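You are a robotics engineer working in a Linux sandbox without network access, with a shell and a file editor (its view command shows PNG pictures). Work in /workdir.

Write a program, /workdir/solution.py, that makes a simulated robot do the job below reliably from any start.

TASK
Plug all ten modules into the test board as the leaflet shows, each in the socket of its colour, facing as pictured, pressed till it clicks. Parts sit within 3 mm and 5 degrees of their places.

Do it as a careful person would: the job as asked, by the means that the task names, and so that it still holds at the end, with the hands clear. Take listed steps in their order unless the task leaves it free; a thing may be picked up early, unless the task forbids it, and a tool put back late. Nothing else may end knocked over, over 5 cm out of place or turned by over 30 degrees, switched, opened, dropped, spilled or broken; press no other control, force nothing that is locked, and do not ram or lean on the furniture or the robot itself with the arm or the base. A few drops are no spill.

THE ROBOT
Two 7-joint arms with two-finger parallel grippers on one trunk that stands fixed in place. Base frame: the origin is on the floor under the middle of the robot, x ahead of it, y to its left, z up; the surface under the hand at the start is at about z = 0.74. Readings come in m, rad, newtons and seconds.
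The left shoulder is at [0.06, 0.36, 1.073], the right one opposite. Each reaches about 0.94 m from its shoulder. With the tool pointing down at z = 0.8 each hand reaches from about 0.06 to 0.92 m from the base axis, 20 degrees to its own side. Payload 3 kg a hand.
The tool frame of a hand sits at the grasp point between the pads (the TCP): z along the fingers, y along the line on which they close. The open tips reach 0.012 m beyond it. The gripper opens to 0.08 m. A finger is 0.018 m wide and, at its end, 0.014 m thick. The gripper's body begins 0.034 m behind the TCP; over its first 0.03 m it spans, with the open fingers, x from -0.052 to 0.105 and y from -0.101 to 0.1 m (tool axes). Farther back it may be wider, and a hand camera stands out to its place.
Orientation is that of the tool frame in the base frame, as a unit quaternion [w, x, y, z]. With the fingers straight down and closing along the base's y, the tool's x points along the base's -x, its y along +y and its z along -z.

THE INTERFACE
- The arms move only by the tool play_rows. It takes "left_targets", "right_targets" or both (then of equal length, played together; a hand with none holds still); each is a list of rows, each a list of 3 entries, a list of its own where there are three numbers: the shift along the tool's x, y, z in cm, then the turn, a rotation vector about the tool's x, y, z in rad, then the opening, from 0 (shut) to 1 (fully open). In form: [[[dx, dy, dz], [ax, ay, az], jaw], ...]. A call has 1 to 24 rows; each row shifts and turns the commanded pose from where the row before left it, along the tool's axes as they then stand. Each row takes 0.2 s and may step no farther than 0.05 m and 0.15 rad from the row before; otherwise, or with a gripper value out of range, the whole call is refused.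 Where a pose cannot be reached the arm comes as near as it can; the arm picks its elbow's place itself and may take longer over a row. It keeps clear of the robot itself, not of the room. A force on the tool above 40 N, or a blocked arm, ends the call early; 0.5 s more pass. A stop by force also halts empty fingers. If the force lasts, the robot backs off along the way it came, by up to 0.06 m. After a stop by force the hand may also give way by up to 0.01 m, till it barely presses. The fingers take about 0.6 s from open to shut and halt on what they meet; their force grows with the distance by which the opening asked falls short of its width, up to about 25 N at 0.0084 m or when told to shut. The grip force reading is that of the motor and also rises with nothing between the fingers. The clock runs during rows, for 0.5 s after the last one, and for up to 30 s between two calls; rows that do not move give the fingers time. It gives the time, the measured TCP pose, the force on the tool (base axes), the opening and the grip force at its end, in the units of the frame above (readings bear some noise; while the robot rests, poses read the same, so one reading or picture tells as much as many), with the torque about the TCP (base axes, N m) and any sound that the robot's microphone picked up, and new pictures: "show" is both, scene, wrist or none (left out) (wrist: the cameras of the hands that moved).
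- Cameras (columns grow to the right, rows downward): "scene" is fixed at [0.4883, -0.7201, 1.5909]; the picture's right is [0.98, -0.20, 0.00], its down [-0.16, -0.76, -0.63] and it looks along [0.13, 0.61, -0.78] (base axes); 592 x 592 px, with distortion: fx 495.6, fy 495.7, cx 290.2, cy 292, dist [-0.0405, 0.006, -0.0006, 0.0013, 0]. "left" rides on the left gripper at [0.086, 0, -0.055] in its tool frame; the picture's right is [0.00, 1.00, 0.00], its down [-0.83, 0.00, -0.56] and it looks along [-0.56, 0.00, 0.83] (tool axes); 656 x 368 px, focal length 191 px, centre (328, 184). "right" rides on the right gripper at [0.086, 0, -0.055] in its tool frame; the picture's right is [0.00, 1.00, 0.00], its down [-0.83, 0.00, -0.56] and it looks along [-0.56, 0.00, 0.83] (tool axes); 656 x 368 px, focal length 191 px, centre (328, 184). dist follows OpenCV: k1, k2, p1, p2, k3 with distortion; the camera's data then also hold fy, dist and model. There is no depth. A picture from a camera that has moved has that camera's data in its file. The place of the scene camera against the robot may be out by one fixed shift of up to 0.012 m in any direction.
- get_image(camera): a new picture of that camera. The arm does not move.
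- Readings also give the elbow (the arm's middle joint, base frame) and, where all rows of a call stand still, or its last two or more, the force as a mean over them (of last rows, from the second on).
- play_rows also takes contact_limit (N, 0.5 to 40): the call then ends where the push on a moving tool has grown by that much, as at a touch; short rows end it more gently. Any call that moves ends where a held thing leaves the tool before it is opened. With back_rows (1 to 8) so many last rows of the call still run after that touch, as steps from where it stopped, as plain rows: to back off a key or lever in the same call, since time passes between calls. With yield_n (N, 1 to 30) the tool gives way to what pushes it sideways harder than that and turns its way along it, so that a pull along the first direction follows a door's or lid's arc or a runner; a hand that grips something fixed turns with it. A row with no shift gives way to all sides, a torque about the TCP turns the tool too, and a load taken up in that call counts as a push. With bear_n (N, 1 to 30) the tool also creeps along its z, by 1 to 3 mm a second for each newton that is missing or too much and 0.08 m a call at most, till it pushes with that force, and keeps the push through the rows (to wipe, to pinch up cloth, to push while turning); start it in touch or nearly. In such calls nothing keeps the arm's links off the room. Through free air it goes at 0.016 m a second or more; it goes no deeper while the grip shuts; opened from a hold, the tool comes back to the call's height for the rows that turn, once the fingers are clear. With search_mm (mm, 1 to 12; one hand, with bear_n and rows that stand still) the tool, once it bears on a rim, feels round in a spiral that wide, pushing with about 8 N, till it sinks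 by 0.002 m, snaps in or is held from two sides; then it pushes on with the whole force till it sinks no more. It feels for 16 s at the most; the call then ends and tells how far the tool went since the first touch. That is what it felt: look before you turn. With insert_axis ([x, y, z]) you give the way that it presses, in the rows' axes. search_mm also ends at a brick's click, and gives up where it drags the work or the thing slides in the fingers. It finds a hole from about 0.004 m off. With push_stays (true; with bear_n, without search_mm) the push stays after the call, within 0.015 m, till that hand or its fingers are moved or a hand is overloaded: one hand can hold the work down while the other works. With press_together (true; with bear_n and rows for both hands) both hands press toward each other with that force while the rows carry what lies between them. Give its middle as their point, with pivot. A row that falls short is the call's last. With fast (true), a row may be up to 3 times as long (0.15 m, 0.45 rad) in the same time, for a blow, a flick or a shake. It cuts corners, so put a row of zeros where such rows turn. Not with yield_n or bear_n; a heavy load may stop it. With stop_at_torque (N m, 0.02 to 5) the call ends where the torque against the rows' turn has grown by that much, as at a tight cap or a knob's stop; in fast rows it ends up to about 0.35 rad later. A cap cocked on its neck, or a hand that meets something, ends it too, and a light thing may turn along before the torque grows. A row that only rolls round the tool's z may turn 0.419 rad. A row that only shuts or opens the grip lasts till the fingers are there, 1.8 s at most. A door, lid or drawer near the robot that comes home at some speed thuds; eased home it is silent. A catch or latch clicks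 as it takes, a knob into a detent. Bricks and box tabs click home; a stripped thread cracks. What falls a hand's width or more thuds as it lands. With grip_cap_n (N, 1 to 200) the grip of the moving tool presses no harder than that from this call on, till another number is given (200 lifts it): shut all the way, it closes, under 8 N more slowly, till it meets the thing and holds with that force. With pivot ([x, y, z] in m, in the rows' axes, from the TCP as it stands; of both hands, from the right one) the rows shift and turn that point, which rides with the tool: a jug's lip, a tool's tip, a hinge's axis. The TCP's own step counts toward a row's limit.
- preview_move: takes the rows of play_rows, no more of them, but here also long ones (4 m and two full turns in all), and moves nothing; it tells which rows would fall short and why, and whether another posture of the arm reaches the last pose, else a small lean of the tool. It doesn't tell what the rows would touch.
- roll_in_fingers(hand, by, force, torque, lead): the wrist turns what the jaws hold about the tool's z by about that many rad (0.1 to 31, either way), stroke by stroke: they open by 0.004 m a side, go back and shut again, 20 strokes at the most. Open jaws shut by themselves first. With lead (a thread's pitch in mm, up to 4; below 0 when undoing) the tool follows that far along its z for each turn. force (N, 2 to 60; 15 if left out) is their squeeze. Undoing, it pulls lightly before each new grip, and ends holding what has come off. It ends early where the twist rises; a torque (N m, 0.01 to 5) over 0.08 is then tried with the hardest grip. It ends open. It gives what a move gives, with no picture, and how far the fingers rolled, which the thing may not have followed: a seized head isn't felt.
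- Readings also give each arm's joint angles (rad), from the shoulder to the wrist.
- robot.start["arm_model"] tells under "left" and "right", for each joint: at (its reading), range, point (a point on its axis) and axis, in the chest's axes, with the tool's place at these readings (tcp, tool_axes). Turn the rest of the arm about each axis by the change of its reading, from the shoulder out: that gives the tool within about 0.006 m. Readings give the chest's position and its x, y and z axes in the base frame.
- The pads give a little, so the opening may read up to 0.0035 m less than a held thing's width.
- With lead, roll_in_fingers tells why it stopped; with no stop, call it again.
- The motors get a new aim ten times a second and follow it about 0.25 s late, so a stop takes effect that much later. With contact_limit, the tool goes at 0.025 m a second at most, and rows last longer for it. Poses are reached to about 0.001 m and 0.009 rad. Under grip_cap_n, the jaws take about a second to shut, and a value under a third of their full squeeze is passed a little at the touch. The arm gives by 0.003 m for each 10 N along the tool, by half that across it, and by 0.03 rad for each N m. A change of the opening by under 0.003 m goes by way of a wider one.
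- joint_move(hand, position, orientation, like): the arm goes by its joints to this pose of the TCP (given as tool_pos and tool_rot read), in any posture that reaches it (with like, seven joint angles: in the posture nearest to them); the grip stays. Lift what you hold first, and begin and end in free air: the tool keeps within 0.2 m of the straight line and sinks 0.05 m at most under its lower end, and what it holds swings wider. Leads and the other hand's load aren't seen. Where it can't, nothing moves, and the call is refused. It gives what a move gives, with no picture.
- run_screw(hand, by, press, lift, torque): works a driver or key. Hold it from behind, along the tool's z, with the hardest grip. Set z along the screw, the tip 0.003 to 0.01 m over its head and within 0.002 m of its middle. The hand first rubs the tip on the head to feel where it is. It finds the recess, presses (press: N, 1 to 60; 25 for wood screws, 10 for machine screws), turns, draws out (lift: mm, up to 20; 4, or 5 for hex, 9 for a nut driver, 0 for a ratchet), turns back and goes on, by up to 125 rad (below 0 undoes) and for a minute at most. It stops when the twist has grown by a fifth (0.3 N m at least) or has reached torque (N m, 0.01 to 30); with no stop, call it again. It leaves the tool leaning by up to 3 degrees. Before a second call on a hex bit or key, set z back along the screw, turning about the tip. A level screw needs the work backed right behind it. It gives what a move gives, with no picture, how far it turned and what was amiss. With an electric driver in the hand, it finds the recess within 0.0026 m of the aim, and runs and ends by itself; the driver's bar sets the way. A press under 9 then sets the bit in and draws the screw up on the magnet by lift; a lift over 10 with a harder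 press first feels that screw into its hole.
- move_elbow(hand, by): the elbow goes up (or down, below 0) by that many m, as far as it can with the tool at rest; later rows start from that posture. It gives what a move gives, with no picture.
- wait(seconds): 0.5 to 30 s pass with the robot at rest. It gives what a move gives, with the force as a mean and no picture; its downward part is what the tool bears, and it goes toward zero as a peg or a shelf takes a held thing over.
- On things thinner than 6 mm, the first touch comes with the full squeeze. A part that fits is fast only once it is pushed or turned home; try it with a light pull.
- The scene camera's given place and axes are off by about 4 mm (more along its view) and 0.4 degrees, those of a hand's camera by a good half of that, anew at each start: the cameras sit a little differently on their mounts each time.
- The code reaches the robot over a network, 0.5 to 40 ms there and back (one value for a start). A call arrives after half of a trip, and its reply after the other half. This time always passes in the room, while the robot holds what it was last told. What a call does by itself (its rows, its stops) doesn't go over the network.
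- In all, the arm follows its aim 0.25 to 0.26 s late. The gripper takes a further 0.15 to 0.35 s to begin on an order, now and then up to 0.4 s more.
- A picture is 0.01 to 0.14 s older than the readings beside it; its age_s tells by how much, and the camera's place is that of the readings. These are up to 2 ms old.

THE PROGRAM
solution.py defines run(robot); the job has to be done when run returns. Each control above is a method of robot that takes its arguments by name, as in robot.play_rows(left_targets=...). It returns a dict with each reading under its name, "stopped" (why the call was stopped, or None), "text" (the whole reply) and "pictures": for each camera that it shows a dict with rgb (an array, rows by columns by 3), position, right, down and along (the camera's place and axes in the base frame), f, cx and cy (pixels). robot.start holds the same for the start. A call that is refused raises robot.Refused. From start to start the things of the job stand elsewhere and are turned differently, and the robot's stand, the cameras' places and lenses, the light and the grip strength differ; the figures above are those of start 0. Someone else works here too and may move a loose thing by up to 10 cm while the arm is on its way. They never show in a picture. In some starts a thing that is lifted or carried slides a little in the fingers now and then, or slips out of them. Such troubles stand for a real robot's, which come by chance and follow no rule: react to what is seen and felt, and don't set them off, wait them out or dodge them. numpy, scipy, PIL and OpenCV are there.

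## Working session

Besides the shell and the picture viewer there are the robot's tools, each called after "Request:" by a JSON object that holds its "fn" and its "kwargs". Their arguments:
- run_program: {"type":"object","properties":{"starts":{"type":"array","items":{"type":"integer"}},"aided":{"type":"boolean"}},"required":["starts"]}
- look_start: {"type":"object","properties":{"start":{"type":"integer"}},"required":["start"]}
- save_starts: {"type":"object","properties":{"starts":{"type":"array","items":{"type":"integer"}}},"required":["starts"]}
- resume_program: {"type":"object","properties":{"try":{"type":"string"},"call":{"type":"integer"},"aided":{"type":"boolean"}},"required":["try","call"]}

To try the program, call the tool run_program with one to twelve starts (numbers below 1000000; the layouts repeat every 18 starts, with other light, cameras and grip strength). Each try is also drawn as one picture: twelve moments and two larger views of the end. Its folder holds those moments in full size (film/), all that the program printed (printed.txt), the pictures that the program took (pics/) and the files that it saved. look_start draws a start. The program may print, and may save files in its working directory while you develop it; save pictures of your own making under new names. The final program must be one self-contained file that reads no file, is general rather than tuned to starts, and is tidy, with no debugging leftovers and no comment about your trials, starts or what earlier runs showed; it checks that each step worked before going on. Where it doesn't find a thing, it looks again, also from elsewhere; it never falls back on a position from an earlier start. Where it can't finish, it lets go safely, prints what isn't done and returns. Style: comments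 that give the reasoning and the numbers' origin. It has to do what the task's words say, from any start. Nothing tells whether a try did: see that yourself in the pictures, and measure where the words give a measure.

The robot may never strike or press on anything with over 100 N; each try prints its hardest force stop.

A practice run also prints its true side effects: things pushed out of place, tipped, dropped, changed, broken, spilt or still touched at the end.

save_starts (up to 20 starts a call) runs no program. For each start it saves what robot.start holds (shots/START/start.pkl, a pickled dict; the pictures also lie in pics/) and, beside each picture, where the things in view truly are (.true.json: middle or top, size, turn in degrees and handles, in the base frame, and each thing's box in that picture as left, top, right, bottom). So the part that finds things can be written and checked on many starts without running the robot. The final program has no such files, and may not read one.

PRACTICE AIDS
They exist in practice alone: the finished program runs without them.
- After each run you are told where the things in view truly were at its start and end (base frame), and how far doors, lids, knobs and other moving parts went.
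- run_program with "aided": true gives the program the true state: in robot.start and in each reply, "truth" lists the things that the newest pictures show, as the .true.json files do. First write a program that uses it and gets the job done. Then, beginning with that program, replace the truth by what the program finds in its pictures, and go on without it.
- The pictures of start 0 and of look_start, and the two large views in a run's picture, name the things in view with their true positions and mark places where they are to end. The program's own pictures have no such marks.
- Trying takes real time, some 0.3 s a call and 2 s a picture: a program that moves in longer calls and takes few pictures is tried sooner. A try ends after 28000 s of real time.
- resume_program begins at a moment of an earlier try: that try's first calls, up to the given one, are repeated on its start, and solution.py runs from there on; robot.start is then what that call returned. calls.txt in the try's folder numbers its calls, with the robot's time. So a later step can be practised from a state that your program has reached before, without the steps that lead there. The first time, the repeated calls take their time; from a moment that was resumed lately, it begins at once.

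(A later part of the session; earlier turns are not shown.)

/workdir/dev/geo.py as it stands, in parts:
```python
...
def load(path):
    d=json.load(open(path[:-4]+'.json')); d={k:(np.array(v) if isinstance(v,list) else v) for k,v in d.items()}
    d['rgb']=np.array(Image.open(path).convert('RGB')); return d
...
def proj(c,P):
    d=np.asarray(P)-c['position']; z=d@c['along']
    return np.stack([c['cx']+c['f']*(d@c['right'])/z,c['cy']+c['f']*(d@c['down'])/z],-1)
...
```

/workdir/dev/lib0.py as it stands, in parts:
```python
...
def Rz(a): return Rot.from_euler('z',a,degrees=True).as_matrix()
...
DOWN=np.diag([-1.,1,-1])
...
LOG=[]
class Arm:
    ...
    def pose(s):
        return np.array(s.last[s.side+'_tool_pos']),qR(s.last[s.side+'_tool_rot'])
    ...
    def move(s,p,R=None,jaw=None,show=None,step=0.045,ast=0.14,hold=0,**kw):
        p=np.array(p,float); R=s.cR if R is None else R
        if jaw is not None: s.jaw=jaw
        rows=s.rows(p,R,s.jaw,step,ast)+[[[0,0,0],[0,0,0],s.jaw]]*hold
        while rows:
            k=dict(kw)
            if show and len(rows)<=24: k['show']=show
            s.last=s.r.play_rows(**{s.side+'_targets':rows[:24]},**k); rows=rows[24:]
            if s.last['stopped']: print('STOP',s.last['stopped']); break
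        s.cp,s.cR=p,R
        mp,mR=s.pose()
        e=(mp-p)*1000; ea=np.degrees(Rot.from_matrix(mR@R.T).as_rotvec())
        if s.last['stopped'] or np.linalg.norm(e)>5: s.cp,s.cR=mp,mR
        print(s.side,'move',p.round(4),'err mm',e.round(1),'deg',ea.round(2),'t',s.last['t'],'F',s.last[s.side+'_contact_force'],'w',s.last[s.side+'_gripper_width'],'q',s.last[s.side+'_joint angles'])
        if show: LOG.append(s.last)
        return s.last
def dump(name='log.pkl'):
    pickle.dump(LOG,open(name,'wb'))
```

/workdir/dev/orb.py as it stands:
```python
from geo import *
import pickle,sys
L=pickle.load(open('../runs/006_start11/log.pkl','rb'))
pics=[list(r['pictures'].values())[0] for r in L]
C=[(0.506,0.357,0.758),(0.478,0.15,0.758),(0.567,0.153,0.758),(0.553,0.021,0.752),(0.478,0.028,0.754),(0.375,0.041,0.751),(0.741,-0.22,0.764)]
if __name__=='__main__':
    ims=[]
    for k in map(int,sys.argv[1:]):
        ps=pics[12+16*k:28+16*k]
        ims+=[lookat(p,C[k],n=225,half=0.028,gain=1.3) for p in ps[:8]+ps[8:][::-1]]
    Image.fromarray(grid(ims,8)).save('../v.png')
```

View /workdir/v.png

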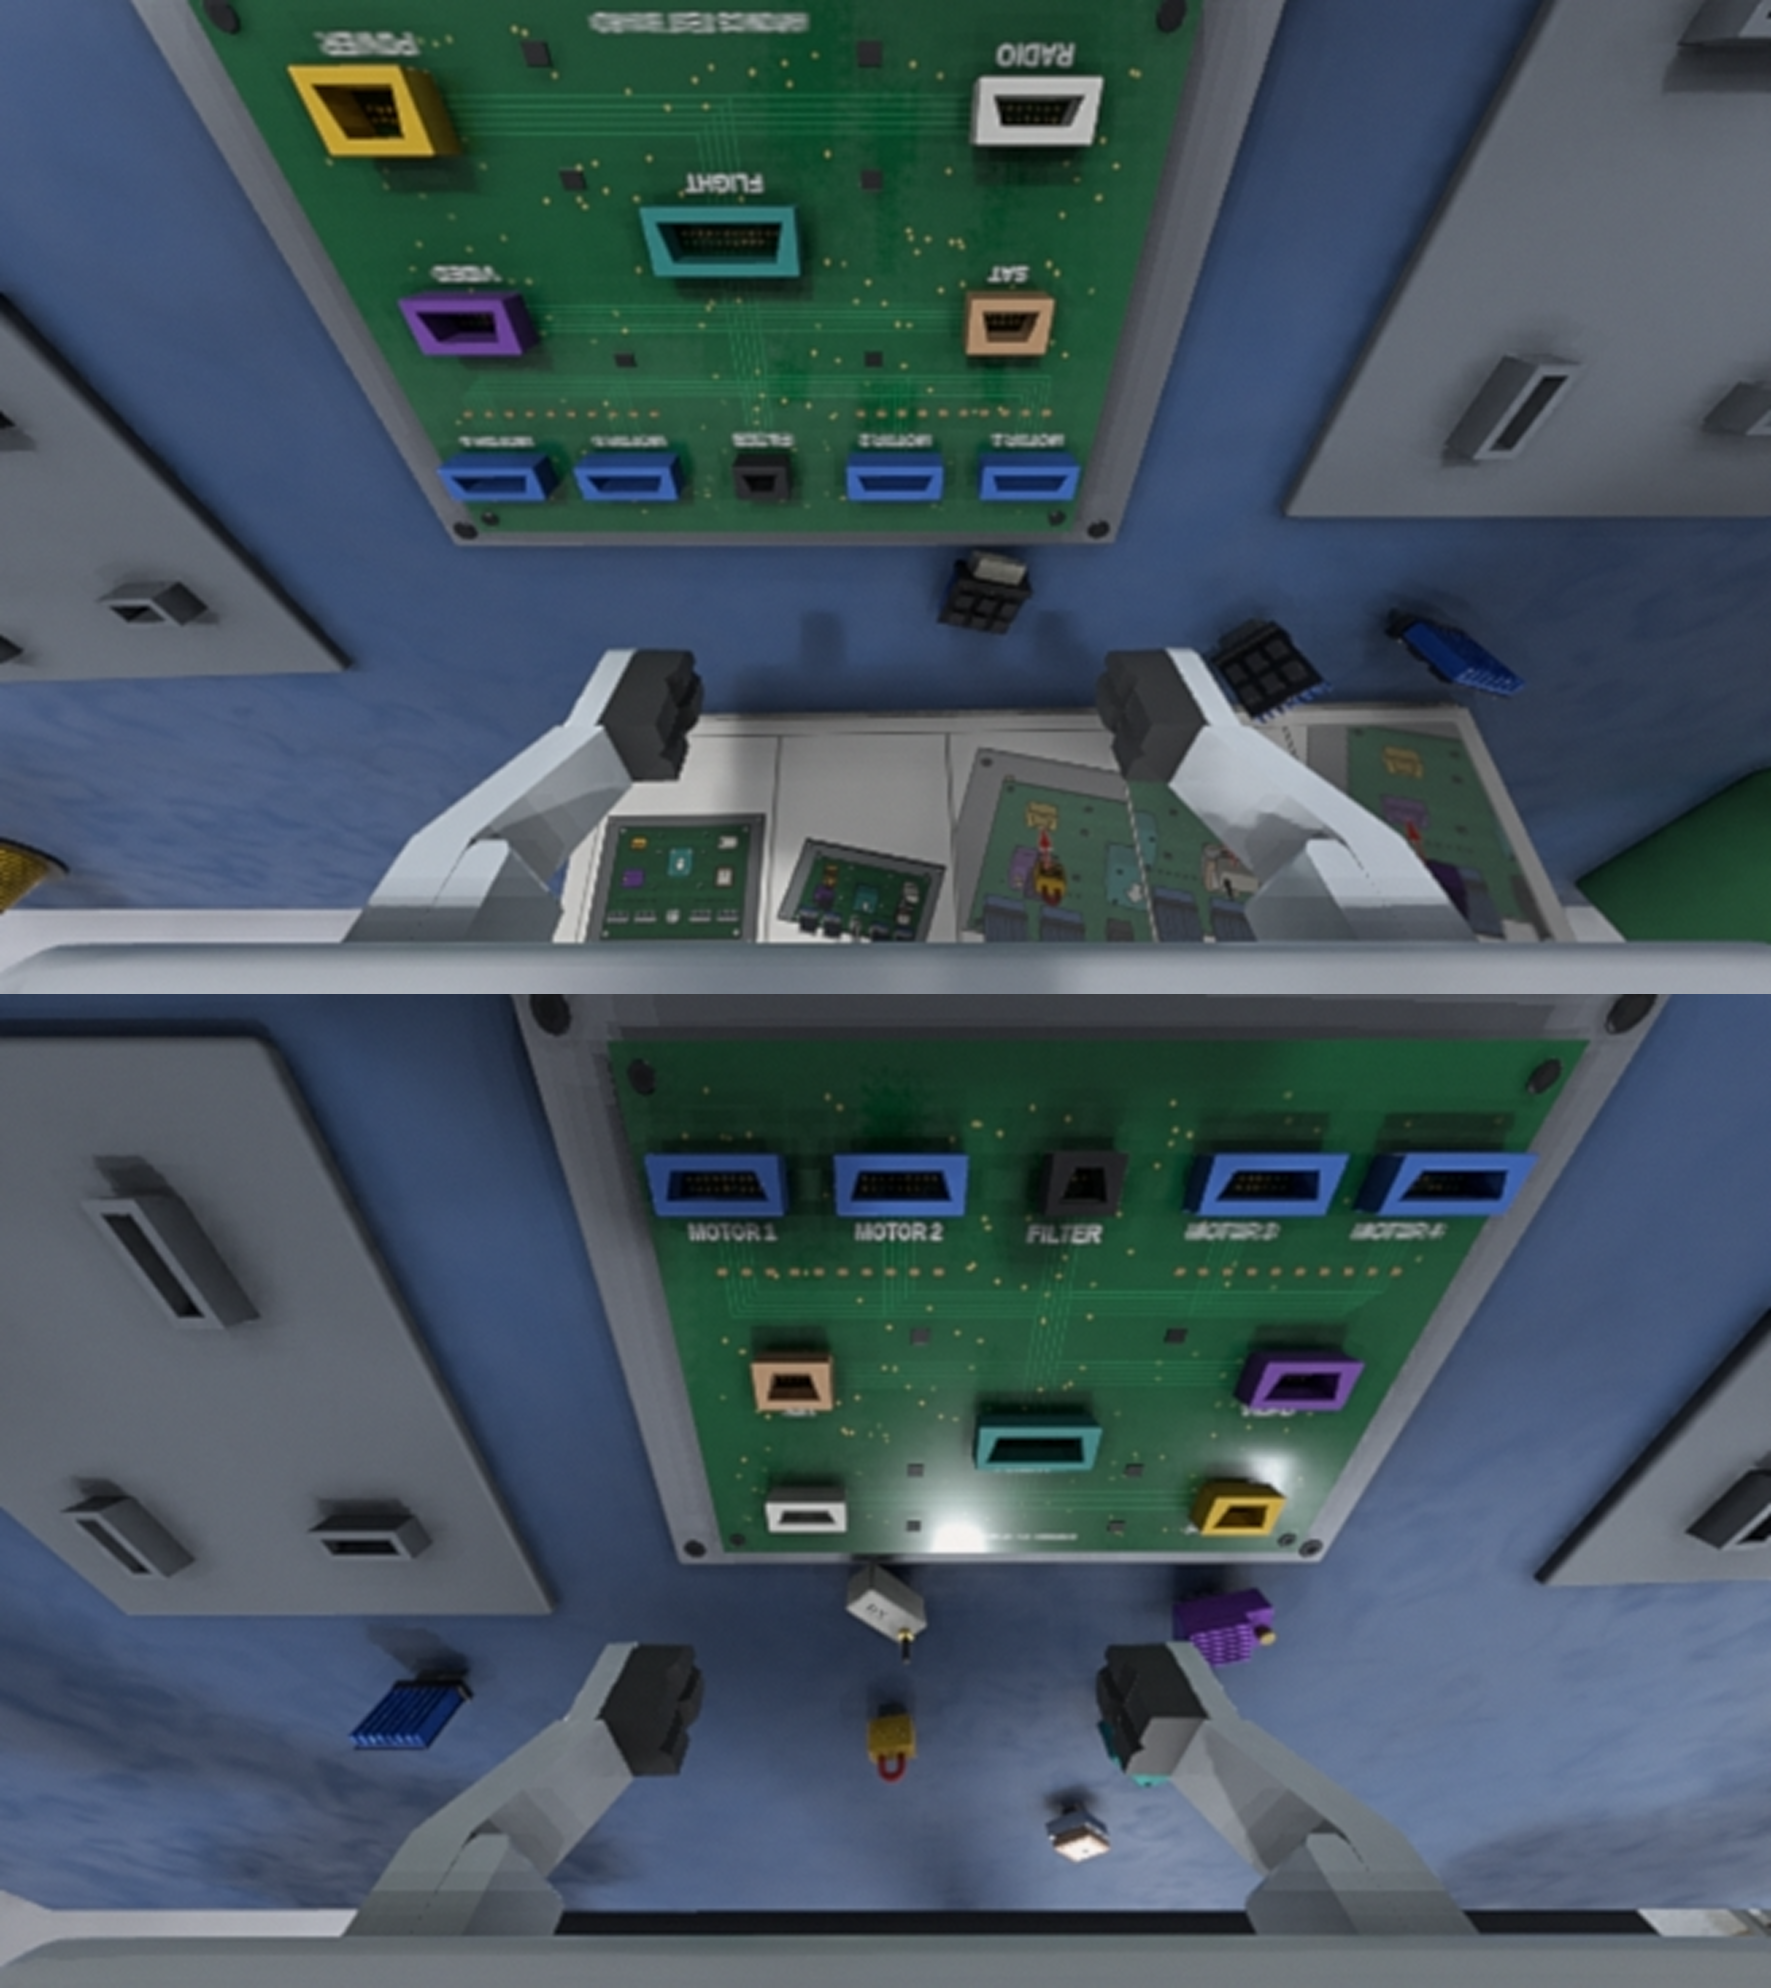

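```bash
cd /workdir/dev; cat > ba.py <<'E'
from orb import *
from scipy.spatial.transform import Rotation as Rot
from scipy.optimize import least_squares
from scipy.spatial import cKDTree
from scipy import ndimage as ndi
def dots(p):
    im=p['rgb'].astype(np.float32)
    r=cv2.GaussianBlur(im[...,0],(0,0),0.7)-cv2.GaussianBlur(im[...,0],(0,0),2.5)
    bg=cv2.medianBlur(p['rgb'],9).astype(np.float32)
    green=(bg[...,1]>1.5*bg[...,0])&(bg[...,1]>1.2*bg[...,2])
    green=ndi.binary_erosion(green,iterations=3)
    m=(r==ndi.maximum_filter(r,5))&(r>8)&green&(im[...,0]>im[...,2]*1.2)
    out=[]
    for v,u in zip(*np.nonzero(m)):
        w=np.clip(r[v-2:v+3,u-2:u+3],0,None)
        if w.shape!=(5,5): continue
        out.append((u+(w.sum(0)@np.arange(-2,3))/w.sum()+.5,v+(w.sum(1)@np.arange(-2,3))/w.sum()+.5))
    return np.array(out)
def corr(p,x):
    R=np.stack([p['right'],p['down'],p['along']],1); U,_,V=np.linalg.svd(R); R=U@V
    q=dict(p); q['position']=p['position']+R@x[:3]*1e-3; R=R@Rot.from_rotvec(x[3:6]*1e-3).as_matrix()
    q['right'],q['down'],q['along']=R.T
    if len(x)>6: q['f']=p['f']*(1+x[6]*1e-3)
    return q
def onplane(c,uv,z):
    d=c['along']+np.outer(uv[:,0]-c['cx'],c['right'])/c['f']+np.outer(uv[:,1]-c['cy'],c['down'])/c['f']
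    return c['position']+d*((z-c['position'][2])/d[:,2])[:,None]
def calib(ps):
    D=[dots(p) for p in ps]
    # chain views by 2D shift voting
    G=[onplane(p,d,0.752)[:,:2] for p,d in zip(ps,D)]
    ref=G[2]; sh=[]
    for g in G:
        df=(ref[:,None]-g[None]).reshape(-1,2); df=df[np.linalg.norm(df,axis=1)<0.012]
        t=cKDTree(df); n=t.query_ball_point(df,0.001,return_length=True); sh.append(df[n.argmax()])
    x=np.zeros(8); x[7]=752
    G=[g+s for g,s in zip(G,sh)]
    for it in range(4):
        pairs=[]
        for i in range(len(ps)):
            for j in range(i):
                d,k=cKDTree(G[j]).query(G[i]); ok=d<(0.0015,0.001,0.0007,0.0006)[it]
                pairs.append((i,j,np.nonzero(ok)[0],k[ok]))
        def res(x):
            G=[onplane(corr(p,x[:7]),d,x[7]*1e-3)[:,:2] for p,d in zip(ps,D)]
            return np.r_[np.concatenate([(G[i][a]-G[j][b]).ravel()*1e3 for i,j,a,b in pairs]),x[2]*0.1,x[6]*FW]
        r=least_squares(res,x,loss='soft_l1',f_scale=0.15); x=r.x
        G=[onplane(corr(p,x[:7]),d,x[7]*1e-3)[:,:2] for p,d in zip(ps,D)]
        print(x.round(2),len(r.fun),np.median(abs(r.fun)).round(3))
    for i in range(len(ps)):
        e=np.concatenate([(G[a][k]-G[b][l])*(1 if a==i else -1) for a,b,k,l in pairs if i in(a,b)])*1e3
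        print(i,len(e),np.median(e,0).round(2),end=' | ')
    print()
    return x
FW=0.01
if __name__=='__main__':
    print(calib(pics[:12])); print(calib(pics[-6:]))
    FW=100
    xl=calib(pics[:12]); xr=calib(pics[-6:])
    np.save('he11.npy',[xl,xr])
E
python3 ba.py
```

```text
Traceback (most recent call last):
  File "/workdir/dev/ba.py", line 57, in <module>
    print(calib(pics[:12])); print(calib(pics[-6:]))
          ~~~~~^^^^^^^^^^^
  File "/workdir/dev/ba.py", line 31, in calib
    G=[onplane(p,d,0.752)[:,:2] for p,d in zip(ps,D)]
       ~~~~~~~^^^^^^^^^^^
  File "/workdir/dev/ba.py", line 26, in onplane
    d=c['along']+np.outer(uv[:,0]-c['cx'],c['right'])/c['f']+np.outer(uv[:,1]-c['cy'],c['down'])/c['f']
                          ~~^^^^^
IndexError: too many indices for array: array is 1-dimensional, but 2 were indexed
```

```bash
cd /workdir/dev; python3 -c "
from ba import *
print([len(dots(p)) for p in pics[:12]+pics[-6:]])
p=pics[2]; print(p['rgb'][20:30,260:272].reshape(-1,3)[::7])
"; sed -i 's/green=(bg\[...,1\]>1.5\*bg\[...,0\])&(bg\[...,1\]>1.2\*bg\[...,2\])/green=(bg[...,1]>1.4*bg[...,0])\&(bg[...,1]>1.15*bg[...,2])/; s/(r>8)&green&(im\[...,0\]>im\[...,2\]\*1.2)/(r>5)\&green\&(im[...,0]>im[...,2]*1.05)/; s/return np.array(out)/return np.array(out).reshape(-1,2)/' ba.py;  python3 -c "
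from ba import *
print([len(dots(p)) for p in pics[:12]+pics[-6:]])"; python3 ba.py
```

```text
[8, 16, 18, 11, 12, 11, 22, 14, 0, 2, 1, 2, 5, 12, 5, 11, 8, 10]
[[ 31  76  52]
 [ 31  76  52]
 [ 33  77  52]
 [ 31  75  51]
 [ 31  72  46]
 [ 29  75  50]
 [ 33  77  52]
 [ 40  77  50]
 [ 31  77  51]
 [102 128  94]
 [ 31  76  52]
 [ 33  74  48]
 [ 32  76  51]
 [ 31  77  51]
 [ 32  77  51]
 [ 31  77  52]
 [ 30  77  51]
 [ 30  77  51]]
[63, 59, 72, 49, 49, 44, 51, 55, 21, 12, 21, 13, 41, 34, 31, 36, 24, 22]
[ -2.36  -2.58   5.96   5.31  -5.66  11.77  -1.78 753.08] 2622 0.16
[-2.6100e+00  6.7000e-01 -4.0000e-02  4.0000e+00 -4.0000e-01 -6.2000e-01
 -5.0000e-01  7.5845e+02] 2668 0.137
[-2.9900e+00  1.0100e+00 -7.5000e-01  3.6400e+00  4.6000e+00 -8.6800e+00
 -5.4000e-01  7.5899e+02] 2688 0.14
[-2.9800e+00  9.8000e-01 -7.1000e-01  3.4800e+00  4.4600e+00 -8.5700e+00
 -9.3000e-01  7.5896e+02] 2636 0.136
0 226 [0.04 0.1 ] | 1 274 [ 0.04 -0.09] | 2 292 [-0.03 -0.01] | 3 268 [0.14 0.05] | 4 247 [-0.19 -0.1 ] | 5 248 [ 0.13 -0.01] | 6 251 [0.08 0.07] | 7 241 [-0.07 -0.07] | 8 178 [-0.03 -0.14] | 9 118 [-0.14  0.05] | 10 178 [-0.15  0.09] | 11 113 [-0.    0.24] | 
[-2.97765751e+00  9.81570206e-01 -7.08536642e-01  3.48181912e+00
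  4.46148570e+00 -8.56544049e+00 -9.33144527e-01  7.58959266e+02]
[  2.36  11.5  -10.22  -2.68   3.96   5.19   2.54 774.79] 516 0.218
[  2.3   13.99 -13.12  -2.11   5.06   2.95   1.26 779.56] 486 0.203
[  3.19  21.03 -22.16  -1.62  -6.78  19.36   3.14 793.33] 370 0.154
[  3.56  25.84 -27.72  -1.03 -12.63  28.12   2.05 802.98] 322 0.14
0 53 [0.01 0.03] | 1 8 [-0.09  0.55] | 2 71 [ 0.15 -0.1 ] | 3 70 [-0.13  0.04] | 4 62 [-0.03  0.09] | 5 56 [ 0.11 -0.  ] | 
[  3.55574262  25.83689533 -27.7156272   -1.03190339 -12.62883529
  28.12207963   2.05439625 802.98401432]
[ -2.2   -2.12   5.13   5.73  -7.61  14.62  -0.   753.79] 2622 0.16
[-2.6600e+00  7.3000e-01 -1.6000e-01  4.1400e+00  2.7000e-01 -1.6600e+00
 -0.0000e+00  7.5851e+02] 2672 0.139
[ -3.01   1.06  -0.86   3.78   4.79  -8.98  -0.   759.04] 2690 0.139
[ -3.03   1.06  -0.88   3.74   5.15  -9.61  -0.   759.03] 2640 0.137
0 226 [0.04 0.1 ] | 1 273 [ 0.04 -0.09] | 2 293 [-0.03 -0.01] | 3 268 [0.15 0.06] | 4 246 [-0.19 -0.1 ] | 5 248 [0.13 0.  ] | 6 253 [0.08 0.07] | 7 241 [-0.07 -0.08] | 8 179 [-0.04 -0.14] | 9 118 [-0.14  0.05] | 10 180 [-0.15  0.09] | 11 113 [-0.01  0.25] | 
[  2.31  12.12 -10.49  -2.39   4.57   4.42   0.   776.06] 516 0.212
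[  2.26  14.55 -13.58  -1.95   5.59   2.23   0.   780.68] 488 0.203
[  3.08  21.37 -21.9   -1.56  -5.5   17.58   0.   794.3 ] 366 0.149
[  3.49  26.39 -27.86  -1.   -12.15  27.78   0.   804.37] 322 0.145
0 52 [0.01 0.04] | 1 8 [-0.09  0.56] | 2 70 [ 0.15 -0.09] | 3 71 [-0.12  0.04] | 4 62 [-0.04  0.09] | 5 57 [0.1  0.02] | 
```

```bash
cd /workdir/dev; cat > orth.py <<'E'
from ba import *
xl=np.load('he11.npy')[0]
ps=[corr(p,xl[:7]) for p in pics[:8]]
def ortho(p,z,x0,x1,y0,y1,s):
    Y,X=np.meshgrid(np.arange(y1,y0,-s)-s/2,np.arange(x1,x0,-s)-s/2)
    uv=proj(p,np.stack([X,Y,np.full_like(X,z)],-1)).astype(np.float32)
    im=cv2.remap(p['rgb'],uv[...,0]-.5,uv[...,1]-.5,cv2.INTER_CUBIC).astype(np.float32)
    im[(uv[...,1]>238)|(uv[...,1]<1)|(uv[...,0]<1)|(uv[...,0]>655)]=np.nan
    return im
if __name__=='__main__':
  import warnings; warnings.simplefilter('ignore')
  for z in np.arange(0.764,0.773,0.001):
    I=np.array([ortho(p,z,0.62,0.66,0.06,0.14,0.0004) for p in ps])
    I=I/np.nanmean(I,axis=(1,2,3),keepdims=True)
    g=np.nanmean(I,0); print(round(z,4),np.nanmean(np.nanvar(I,0)).round(4),np.nanmean(np.gradient(g,axis=0)**2+np.gradient(g,axis=1)**2).round(5))
E
python3 orth.py; python3 - <<'E'
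import sys; sys.path.insert(0,'/workdir/dev')
import os; os.chdir('/workdir/dev')
from orth import *
import warnings; warnings.simplefilter('ignore')
out=[]
for z in (0.769,0.7587):
    I=np.array([ortho(p,z,0.56,0.74,-0.03,0.23,0.00016) for p in ps])
    out.append(np.nan_to_num(np.nanmedian(I,0)))
im=(np.clip(np.vstack([out[0][180:-180],out[1]])/255,0,1)**0.7*255).astype(np.uint8)
Image.fromarray(im).save('../v.png'); print(im.shape)
E
```

```text
0.764 0.087 0.00495
0.765 0.0803 0.00598
0.766 0.0749 0.0073
0.767 0.0727 0.00853
0.768 0.0759 0.00861
0.769 0.0849 0.00732
0.77 0.0974 0.00571
0.771 0.111 0.00447
0.772 0.1242 0.00352
0.773 0.1365 0.00287
(1890, 1625, 3)
```

View /workdir/v.png

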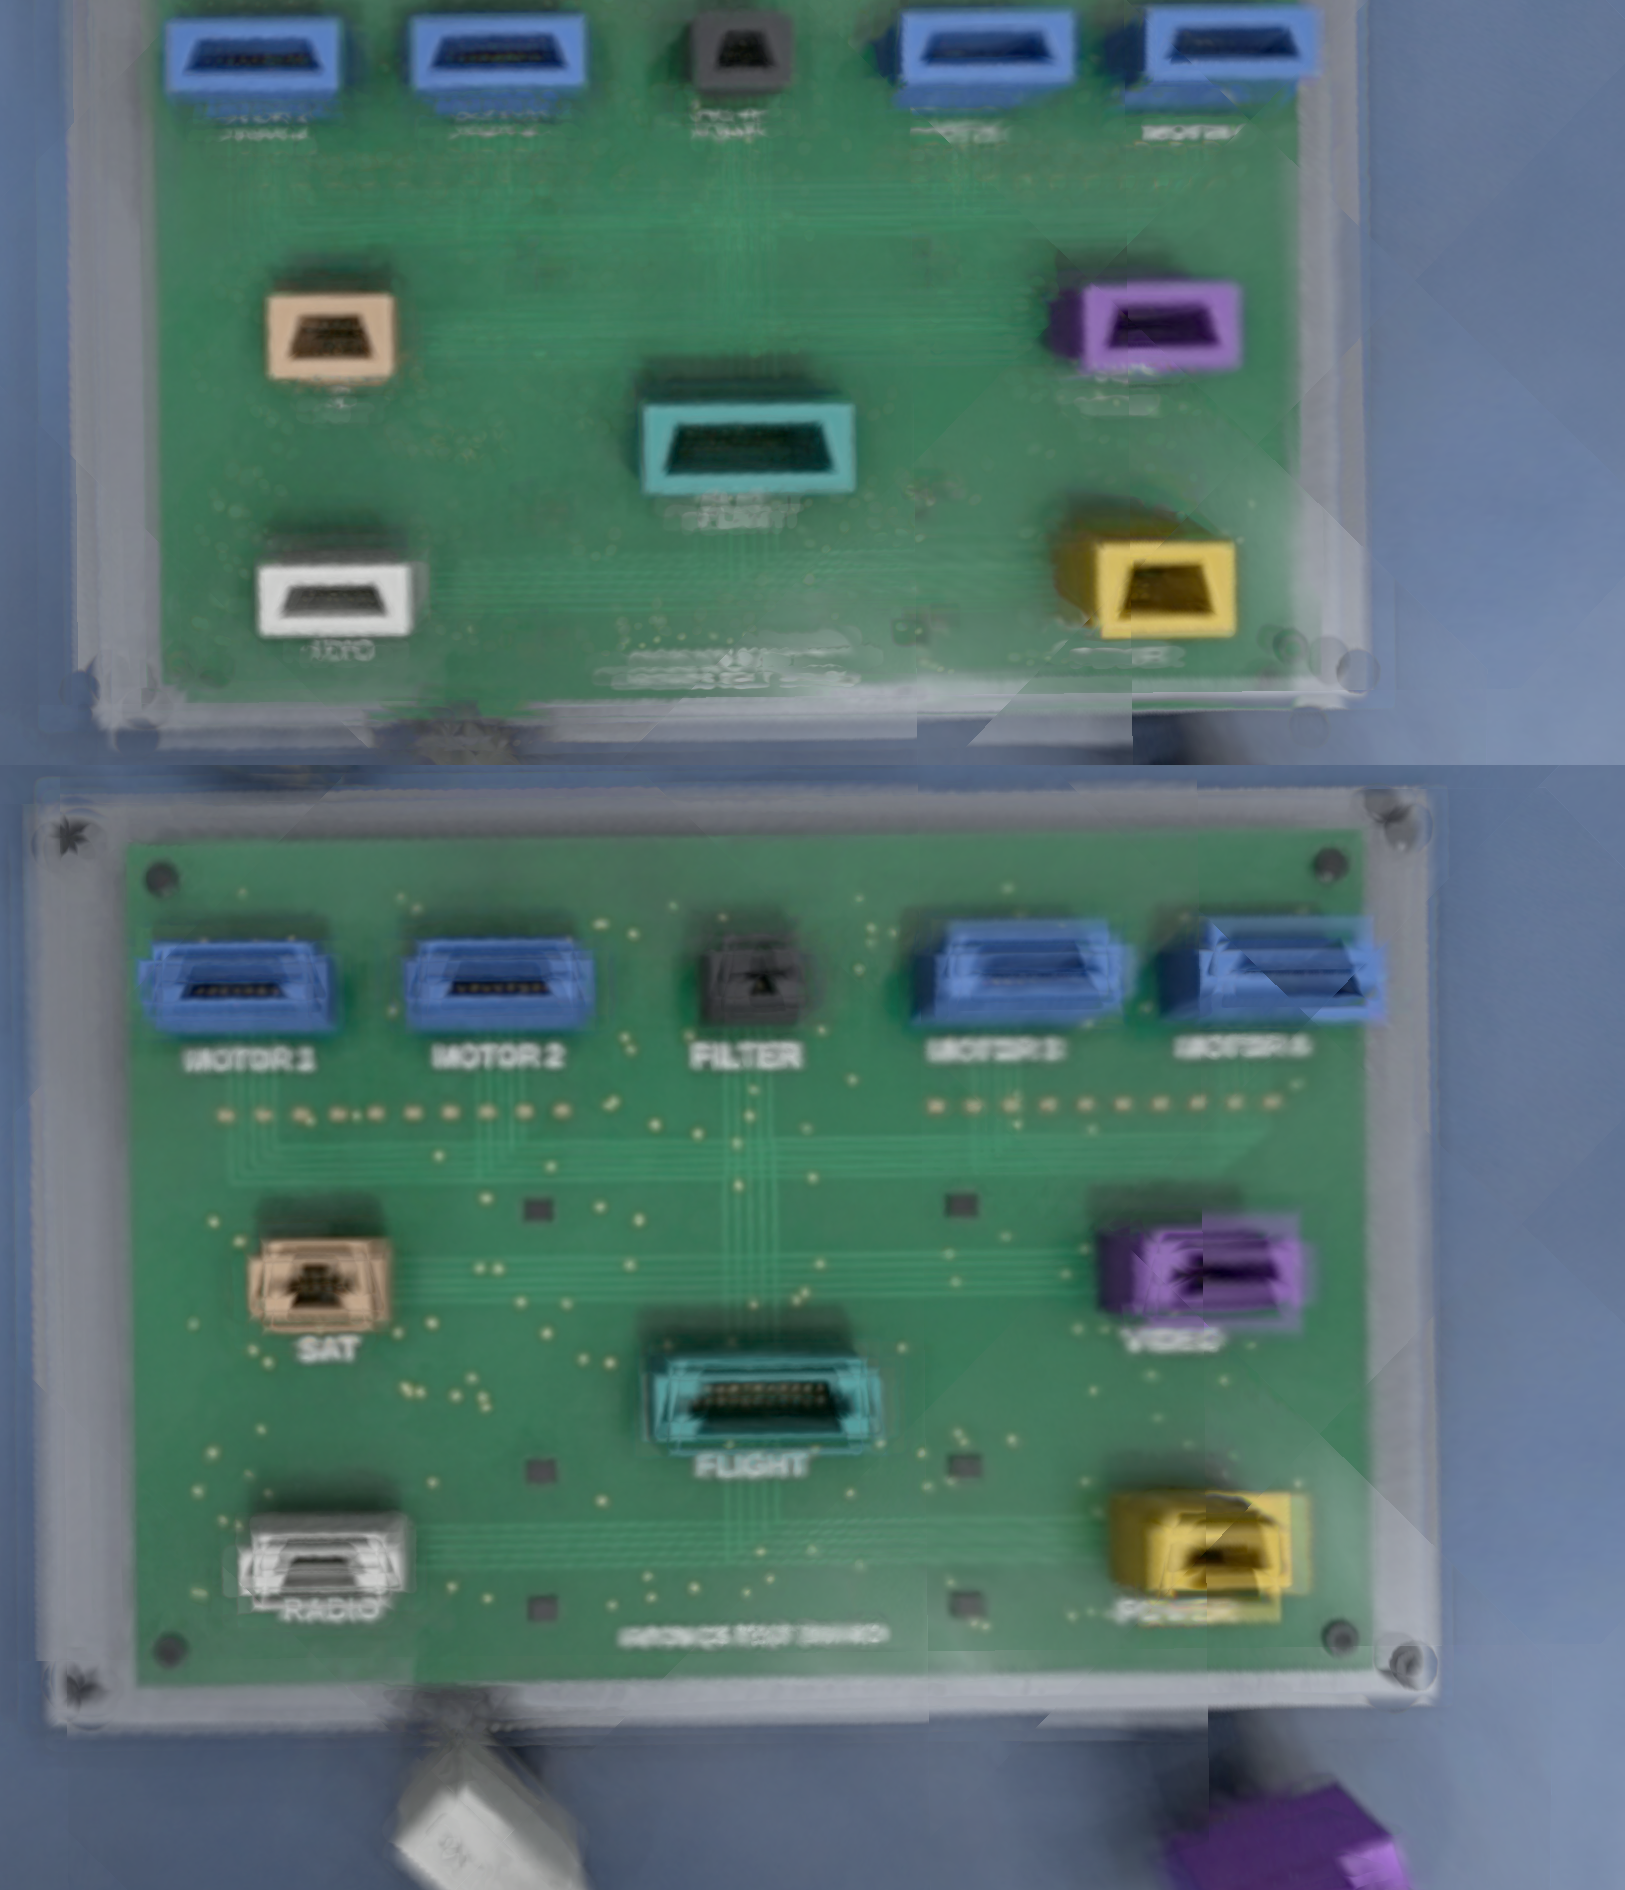

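```bash
cd /workdir
sed -i "s/,'q',s.last\[s.side+'_joint angles'\])/)/" dev/lib0.py
cat dev/lib0.py > solution.py; cat >> solution.py <<'E'
def brief(r,side='left'):
    skip=('right_','chest','left_joint','left_elbow','left joints','left_tool_rot')
    print('   >>',' | '.join(l for l in r['text'].split('\n') if not l.startswith(skip)))
def run(robot):
    L=Arm(robot,'left'); R=Arm(robot,'right')
    R.move([0.45,-0.45,1.05],DOWN)
    jobs=[('blue',(0.506,0.357),90,0.024,(0.7029,0.1902)),('teal',(0.478,0.028),130,0.022,(0.6392,0.1095)),('beige',(0.375,0.041),-47,0.02,(0.6571,0.1775)),
      ('purple',(0.553,0.021),-72,0.02,(0.6589,0.042)),('white',(0.567,0.153),-133,0.021,(0.6144,0.1769)),('yellow',(0.478,0.15),-77,0.021,(0.616,0.0415))]
    still=[[0,0,0],[0,0,0],0.0]
    for k,(n,c,yaw,h,s) in enumerate(jobs):
        print('=====',n)
        if yaw>95: yaw-=360
        L.move([c[0],c[1],0.84],Rz((yaw-90)/2)@DOWN,jaw=0.7)
        T=Rz(yaw)@DOWN
        L.move([c[0],c[1],0.81],T)
        L.move([c[0],c[1],0.74+h],T,step=0.02,hold=2,show='wrist')
        r=L.move(L.cp,T,jaw=0,hold=2,show='wrist'); brief(r)
        L.move([c[0],c[1],0.84],T,show='wrist',hold=1)
        T=Rz(-89.25)@DOWN
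        L.move([s[0],s[1],0.84],T)
        L.move([s[0],s[1],0.7675+h+0.003],T,step=0.02,hold=3,show='wrist')
        if k%2==0:
            r=robot.play_rows(left_targets=[[[0,0,0.1],[0,0,0],0.0]]*16,contact_limit=3); brief(r)
        r=robot.play_rows(left_targets=[still]*8,bear_n=15,search_mm=4,show='wrist'); brief(r); LOG.append(r)
        r=robot.play_rows(left_targets=[still]*8,bear_n=28); brief(r)
        r=robot.wait(seconds=0.5); brief(r)
        L.last=r; L.cp,L.cR=L.pose()
        r=robot.play_rows(left_targets=[[[0,0,-0.05],[0,0,0],0.0]]*6,contact_limit=3); brief(r)
        L.last=r; L.cp,L.cR=L.pose()
        r=L.move(L.cp,jaw=(r['left_gripper_width']+0.01)/0.08,hold=2,show='wrist'); brief(r)
        L.move(L.cp+[0,0,0.06],show='wrist')
    L.move([0.5,0.4,1.0],DOWN)
    dump()
E
```

```text
(no output)
```

Request:
{"fn": "run_program", "kwargs": {"starts": [11]}}

```text
start 11: the program ran to its end; ended at 177 s after 83 calls; force stops 2, the hardest at 40 N; side effects: none; picture: runs/007_start11/film.png
truly, at the start (base frame, m): blue speed module middle [0.766, 0.186, 0.746], turned 75.0 degrees; blue speed module middle [0.795, 0.3, 0.758], turned 144.0 degrees; blue speed module middle [0.786, 0.369, 0.758], turned -109.0 degrees; blue speed module middle [0.506, 0.357, 0.758], turned 90.0 degrees; teal flight module middle [0.478, 0.028, 0.754], turned 130.0 degrees; beige satellite module middle [0.375, 0.041, 0.751], turned -47.0 degrees; white radio module middle [0.567, 0.153, 0.758], turned -133.0 degrees; purple video module middle [0.553, 0.021, 0.752], turned -72.0 degrees; black filter module middle [0.741, -0.22, 0.764], turned 88.0 degrees; yellow power plug middle [0.478, 0.15, 0.758], turned -77.0 degrees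; speed module holder middle [0.64, 0.377, 0.748], turned -90.0 degrees; module holder middle [0.694, -0.19, 0.748], turned -88.0 degrees; leaflet middle [0.945, 0.218, 0.873], turned -89.0 degrees
truly, at the end (base frame, m): blue speed module middle [0.766, 0.186, 0.746], turned 75.0 degrees; blue speed module middle [0.795, 0.3, 0.758], turned 144.0 degrees; blue speed module middle [0.786, 0.369, 0.758], turned -109.0 degrees; blue speed module middle [0.703, 0.19, 0.775], turned -89.0 degrees; teal flight module middle [0.638, 0.11, 0.771], turned -89.0 degrees; beige satellite module middle [0.398, 0.015, 0.754], turned 105.0 degrees; white radio module middle [0.615, 0.178, 0.775], turned -90.0 degrees; purple video module middle [0.657, 0.042, 0.769], turned -89.0 degrees; black filter module middle [0.741, -0.22, 0.764], turned 88.0 degrees; yellow power plug middle [0.614, 0.041, 0.775], turned -90.0 degrees; speed module holder middle [0.64, 0.377, 0.748], turned -90.0 degrees
| left_mean force: [0.14, 0.09, -0.08] | left_torque: [0.01, 0.01, -0.03] | left_gripper_width: 0.0114 | left_gripper_force: 31.2 | stops so far: 2, the hardest at 40 N
left move [0.478 0.15  0.84 ] err mm [-2.1 -0.4  1.9] deg [ 0.09 -0.07  0.07] t 152.5 F [-0.1, 0.7, -0.7] w 0.0114
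left move [0.616  0.0415 0.84  ] err mm [0.4 0.6 1.2] deg [ 0.08  0.41 -0.1 ] t 153.9 F [-0.6, -0.8, 0.6] w 0.0114
left move [0.616  0.0415 0.7915] err mm [ 0.6 -0.5 -0.1] deg [-0.    0.32 -0.1 ] t 155.6 F [0.9, 0.0, -0.9] w 0.0114
   >> t: 166.7 | left_tool_pos: [0.6138, 0.0419, 0.781] | left_contact_force: [-0.5, 0.3, 1.4] | left_mean force: [0.75, 0.0, 8.21] | left_torque: [-0.01, 0.01, 0.01] | left_gripper_width: 0.0113 | left_gripper_force: 31.1 | the left tool went since the first touch: [-0.0036, 0.0014, -0.0039] | stops so far: 2, the hardest at 40 N | stopped in row 8 (left hand): it sank and bears again, or is held from two sides; the commanded pose is now the measured one
   >> t: 168.8 | left_tool_pos: [0.6137, 0.0417, 0.7771] | left_contact_force: [-10.8, 7.0, 28.3] | left_mean force: [-8.78, 5.96, 22.98] | left_torque: [0.14, 0.25, -0.07] | left_gripper_width: 0.0114 | left_gripper_force: 30.7 | heard: snap | stops so far: 2, the hardest at 40 N
   >> t: 169.8 | left_tool_pos: [0.6137, 0.0417, 0.7771] | left_contact_force: [-10.4, 7.0, 27.3] | left_mean force: [-10.44, 7.27, 27.99] | left_torque: [0.17, 0.23, -0.01] | left_gripper_width: 0.0114 | left_gripper_force: 30.7 | stops so far: 2, the hardest at 40 N
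   >> t: 170.6 | left_tool_pos: [0.6137, 0.0417, 0.7771] | left_contact_force: [-3.6, 2.7, 6.5] | left_torque: [0.07, 0.11, -0.04] | left_gripper_width: 0.0114 | left_gripper_force: 30.8 | stops so far: 2, the hardest at 40 N | stopped in row 1 (left hand): the force on the tool changed by as much as was asked; the commanded pose now lies on the row's line, as far along as the tool got
left move [0.6137 0.0417 0.7771] err mm [0. 0. 0.] deg [0. 0. 0.] t 172.4 F [0.6, -0.1, 0.1] w 0.0216
   >> t: 172.4 | left_tool_pos: [0.6137, 0.0417, 0.7771] | left_contact_force: [0.6, -0.1, 0.1] | left_mean force: [0.24, -0.12, 0.38] | left_torque: [0.0, 0.01, -0.01] | left_gripper_width: 0.0216 | left_gripper_force: 0.0 | stops so far: 2, the hardest at 40 N
left move [0.6137 0.0417 0.8371] err mm [  0.7   0.  -11.8] deg [0. 0. 0.] t 173.4 F [1.1, 0.9, -0.8] w 0.0216
left move [0.5 0.4 1. ] err mm [-1.   4.  -2.7] deg [-0.23 -0.34  0.34] t 176.6 F [0.4, 0.2, -0.6] w 0.0216
```

```bash
cd /workdir; sed -e 's/left_//g; s/| stops so far: [0-9]*\(, the hardest at [0-9]* N\)\?//; s/the commanded pose.*//; s/gripper_//g; s/contact_force/F/; s/left move/mv/' runs/007_start11/printed.txt | awk '/=====/{n=0} {n++; if (n==1|| /^   >>/ || /STOP/ || n==9) print}' | cut -c1-330 | head -62
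```

```text
right move [ 0.45 -0.45  1.05] err mm [-2.9  2.6 -0.9] deg [ 0.23 -0.11  0.  ] t 2.4 F [0.1, 0.1, 0.0] w 0.0802
===== blue
   >> t: 10.2 | tool_pos: [0.5066, 0.3579, 0.7647] | F: [0.5, 0.1, 1.2] | mean force: [0.0, 0.17, 0.08] | torque: [0.02, -0.03, -0.02] | width: 0.0116 | force: 31.2
mv [0.7029 0.1902 0.7945] err mm [ 0.3 -1.8 -0.4] deg [-0.08  0.08  0.06] t 18.4 F [-0.3, -0.1, 0.1] w 0.0116
   >> t: 20.7 | tool_pos: [0.7033, 0.1896, 0.7875] | F: [0.2, -0.6, -0.3] | torque: [-0.05, -0.02, -0.01] | width: 0.0116 | force: 30.7 | stopped in row 9 (left hand): the force on the tool changed by as much as was asked; 
   >> t: 24.8 | tool_pos: [0.7032, 0.1892, 0.7812] | F: [-0.3, 0.2, 1.4] | mean force: [-1.04, 0.29, 8.41] | torque: [0.0, 0.0, 0.03] | width: 0.0116 | force: 31.6 | the left tool went since the first touch: [-0.0001, -0.0001, -0.0056] | heard: snap | stopped in row 8 (left hand): it sank and bears again, or is held from two sid
   >> t: 27.0 | tool_pos: [0.7035, 0.1891, 0.781] | F: [-12.3, 4.7, 26.2] | mean force: [-11.21, 3.93, 24.19] | torque: [0.0, 0.17, 0.03] | width: 0.0116 | force: 30.7
   >> t: 28.0 | tool_pos: [0.7035, 0.1891, 0.781] | F: [-12.0, 4.1, 26.7] | mean force: [-12.63, 4.29, 26.36] | torque: [0.05, 0.2, 0.0] | width: 0.0116 | force: 30.6
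   >> t: 28.9 | tool_pos: [0.7034, 0.1891, 0.7811] | F: [-0.7, 0.1, 0.5] | torque: [0.02, 0.04, -0.03] | width: 0.0116 | force: 30.8 | stopped in row 2 (left hand): the force on the tool changed by as much as was asked; 
   >> t: 30.8 | tool_pos: [0.703, 0.1893, 0.7819] | F: [0.1, 0.4, -0.7] | mean force: [0.07, 0.04, 0.03] | torque: [0.0, -0.04, -0.03] | width: 0.0216 | force: 0.1
===== teal
   >> t: 39.7 | tool_pos: [0.4777, 0.0277, 0.761] | F: [0.2, 0.5, -0.6] | mean force: [-0.02, 0.06, -0.08] | torque: [-0.02, 0.0, -0.01] | width: 0.0355 | force: 30.1
mv [0.6392 0.1095 0.7925] err mm [-1.3  1.2  0.9] deg [ 0.24 -0.08 -0.26] t 46.9 F [0.2, 0.5, 0.4] w 0.0355
   >> t: 54.8 | tool_pos: [0.6378, 0.1099, 0.7812] | F: [-0.3, -0.7, 0.7] | mean force: [0.17, -0.02, 7.59] | torque: [-0.01, 0.02, 0.01] | width: 0.0355 | force: 31.4 | the left tool went since the first touch: [-0.0004, -0.0005, -0.0036] | stopped in row 8 (left hand): it sank and bears again, or is held from two sides; 
   >> t: 56.9 | tool_pos: [0.638, 0.1098, 0.7774] | F: [-10.2, 5.5, 26.7] | mean force: [-9.07, 4.56, 22.72] | torque: [0.04, 0.26, -0.01] | width: 0.0355 | force: 31.3 | heard: snap
   >> t: 58.0 | tool_pos: [0.638, 0.1098, 0.7774] | F: [-9.9, 5.1, 26.4] | mean force: [-10.23, 5.38, 25.63] | torque: [0.07, 0.25, -0.02] | width: 0.0355 | force: 31.2
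   >> t: 58.8 | tool_pos: [0.6379, 0.1098, 0.7774] | F: [-0.6, -0.6, 0.8] | torque: [-0.02, 0.06, 0.02] | width: 0.0355 | force: 30.8 | stopped in row 2 (left hand): the force on the tool changed by as much as was asked; 
   >> t: 60.2 | tool_pos: [0.6379, 0.1098, 0.7774] | F: [-0.7, -1.2, 0.3] | mean force: [-0.01, 0.04, -0.11] | torque: [0.0, -0.02, -0.01] | width: 0.0455 | force: 0.1
===== beige
   >> t: 67.3 | tool_pos: [0.3718, 0.0418, 0.7619] | F: [-0.5, 0.1, -0.5] | mean force: [-0.02, 0.12, -0.22] | torque: [-0.01, -0.01, -0.02] | width: 0.0255 | force: 31.1
STOP stopped in row 1 (left hand): the held thing left the tool; 
mv [0.6571 0.1775 0.84  ] err mm [-2.866e+02 -1.347e+02  1.000e-01] deg [ 0.08  0.08 42.07] t 69.2 F [-0.5, 0.3, 0.0] w 0.0
   >> t: 76.9 | tool_pos: [0.6552, 0.178, 0.7771] | F: [-0.3, -0.8, 0.2] | torque: [0.0, -0.03, -0.01] | width: 0.0 | force: 24.7 | stopped in row 13 (left hand): the force on the tool changed by as much as was asked; 
   >> t: 92.7 | tool_pos: [0.652, 0.1757, 0.777] | F: [-1.2, -1.5, 1.5] | mean force: [-0.85, 0.14, 8.03] | torque: [-0.04, -0.02, 0.0] | width: 0.0136 | force: 0.0 | the left tool went since the first touch: [-0.0033, -0.0021, 0.0]  | stopped in row 8 (left hand): the force on the tool passed its limit at 40 N (the readings are
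   >> t: 94.9 | tool_pos: [0.6521, 0.1761, 0.777] | F: [-12.0, 4.1, 28.2] | mean force: [-10.78, 4.12, 25.15] | torque: [-0.05, 0.13, 0.0] | width: 0.0001 | force: 0.1 
   >> t: 95.9 | tool_pos: [0.6521, 0.1761, 0.777] | F: [-12.9, 5.1, 29.9] | mean force: [-12.2, 4.36, 29.1] | torque: [-0.02, 0.14, 0.02] | width: 0.0001 | force: 0.1 
   >> t: 96.7 | tool_pos: [0.6522, 0.1761, 0.777] | F: [0.2, 0.9, 2.1] | torque: [-0.02, 0.01, -0.01] | width: 0.0001 | force: 0.1  | stopped in row 1 (left hand): the force on the tool changed by as much as was asked; 
   >> t: 98.1 | tool_pos: [0.6523, 0.1761, 0.777] | F: [-0.7, -0.3, -0.1] | mean force: [-0.14, 0.08, 0.41] | torque: [0.0, -0.03, 0.03] | width: 0.0101 | force: 0.1 
===== purple
STOP stopped in row 4 (left hand): the force on the tool passed its limit at 40 N (the readings are from after the stop); 
   >> t: 104.6 | tool_pos: [0.5541, 0.0199, 0.7681] | F: [-0.4, -0.1, -0.1] | mean force: [-0.23, 0.2, 0.44] | torque: [0.02, 0.02, 0.01] | width: 0.0215 | force: 30.8 
mv [0.6589 0.042  0.84  ] err mm [5.6 1.8 1. ] deg [-0.33  0.32  0.14] t 106.9 F [-0.3, 0.1, 0.1] w 0.0209
   >> t: 116.0 | tool_pos: [0.6576, 0.0408, 0.7893] | F: [0.6, -0.1, 0.9] | mean force: [-0.16, -0.06, 8.26] | torque: [-0.01, -0.01, -0.01] | width: 0.0209 | force: 31.1 | the left tool went since the first touch: [0.0011, 0.0, -0.0052] | heard: snap  | stopped in row 8 (left hand): it sank and bears again, or is held from two 
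   >> t: 118.1 | tool_pos: [0.6576, 0.04, 0.7871] | F: [-13.3, 6.7, 28.7] | mean force: [-10.38, 5.43, 23.27] | torque: [0.03, 0.24, 0.02] | width: 0.0209 | force: 30.9 
   >> t: 119.2 | tool_pos: [0.6576, 0.04, 0.7871] | F: [-13.1, 6.0, 28.5] | mean force: [-13.14, 5.94, 28.37] | torque: [0.06, 0.25, 0.05] | width: 0.0209 | force: 30.5 
   >> t: 120.0 | tool_pos: [0.6575, 0.04, 0.7872] | F: [0.8, 0.0, 0.3] | torque: [-0.03, 0.02, 0.01] | width: 0.0209 | force: 30.8  | stopped in row 2 (left hand): the force on the tool changed by as much as was asked; 
   >> t: 121.6 | tool_pos: [0.6581, 0.0409, 0.7871] | F: [0.2, -0.2, 0.0] | mean force: [-0.32, -0.45, 0.13] | torque: [0.01, 0.01, -0.02] | width: 0.0309 | force: 0.0 
===== white
   >> t: 127.7 | tool_pos: [0.5733, 0.1523, 0.7686] | F: [4.5, -1.4, 15.0] | mean force: [4.86, -2.85, 13.67] | torque: [-0.09, -0.09, 0.0] | width: 0.0133 | force: 30.9 
mv [0.6144 0.1769 0.7915] err mm [-1.7  1.4  1.3] deg [ 0.49 -0.32 -0.43] t 132.5 F [-1.1, 0.5, 5.8] w 0.0133
   >> t: 133.5 | tool_pos: [0.6127, 0.1782, 0.793] | F: [0.6, 0.4, 0.9] | torque: [-0.02, -0.02, 0.0] | width: 0.0133 | force: 30.6  | stopped in row 2 (left hand): the force on the tool changed by as much as was asked; 
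   >> t: 139.4 | tool_pos: [0.6146, 0.1807, 0.7854] | F: [-0.4, 0.0, 0.7] | mean force: [-0.76, 0.37, 7.57] | torque: [-0.02, -0.04, 0.03] | width: 0.0132 | force: 31.3 | the left tool went since the first touch: [0.0018, 0.0029, -0.0075] | heard: snap  | stopped in row 8 (left hand): it sank and bears again, or is held from two
   >> t: 141.6 | tool_pos: [0.6147, 0.1806, 0.7851] | F: [-10.7, 4.1, 27.4] | mean force: [-9.61, 3.88, 24.8] | torque: [0.0, 0.22, -0.05] | width: 0.0132 | force: 30.7 
   >> t: 142.6 | tool_pos: [0.6147, 0.1806, 0.7851] | F: [-10.2, 4.1, 26.7] | mean force: [-10.68, 4.4, 27.47] | torque: [-0.02, 0.18, -0.03] | width: 0.0132 | force: 31.3 
   >> t: 143.5 | tool_pos: [0.6146, 0.1806, 0.7854] | F: [-0.3, 0.1, 1.9] | torque: [-0.04, -0.02, 0.0] | width: 0.0132 | force: 30.6  | stopped in row 2 (left hand): the force on the tool changed by as much as was asked; 
   >> t: 144.9 | tool_pos: [0.6146, 0.1806, 0.7854] | F: [-0.4, 0.2, -0.1] | mean force: [-0.09, 0.1, 0.41] | torque: [-0.02, -0.01, 0.0] | width: 0.0231 | force: 0.0 
===== yellow
   >> t: 151.4 | tool_pos: [0.4782, 0.1508, 0.7606] | F: [0.7, 1.0, 0.3] | mean force: [0.14, 0.09, -0.08] | torque: [0.01, 0.01, -0.03] | width: 0.0114 | force: 31.2 
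mv [0.616  0.0415 0.7915] err mm [ 0.6 -0.5 -0.1] deg [-0.    0.32 -0.1 ] t 155.6 F [0.9, 0.0, -0.9] w 0.0114
   >> t: 166.7 | tool_pos: [0.6138, 0.0419, 0.781] | F: [-0.5, 0.3, 1.4] | mean force: [0.75, 0.0, 8.21] | torque: [-0.01, 0.01, 0.01] | width: 0.0113 | force: 31.1 | the left tool went since the first touch: [-0.0036, 0.0014, -0.0039]  | stopped in row 8 (left hand): it sank and bears again, or is held from two sides; 
   >> t: 168.8 | tool_pos: [0.6137, 0.0417, 0.7771] | F: [-10.8, 7.0, 28.3] | mean force: [-8.78, 5.96, 22.98] | torque: [0.14, 0.25, -0.07] | width: 0.0114 | force: 30.7 | heard: snap 
   >> t: 169.8 | tool_pos: [0.6137, 0.0417, 0.7771] | F: [-10.4, 7.0, 27.3] | mean force: [-10.44, 7.27, 27.99] | torque: [0.17, 0.23, -0.01] | width: 0.0114 | force: 30.7 
   >> t: 170.6 | tool_pos: [0.6137, 0.0417, 0.7771] | F: [-3.6, 2.7, 6.5] | torque: [0.07, 0.11, -0.04] | width: 0.0114 | force: 30.8  | stopped in row 1 (left hand): the force on the tool changed by as much as was asked; 
   >> t: 172.4 | tool_pos: [0.6137, 0.0417, 0.7771] | F: [0.6, -0.1, 0.1] | mean force: [0.24, -0.12, 0.38] | torque: [0.0, 0.01, -0.01] | width: 0.0216 | force: 0.0 
```

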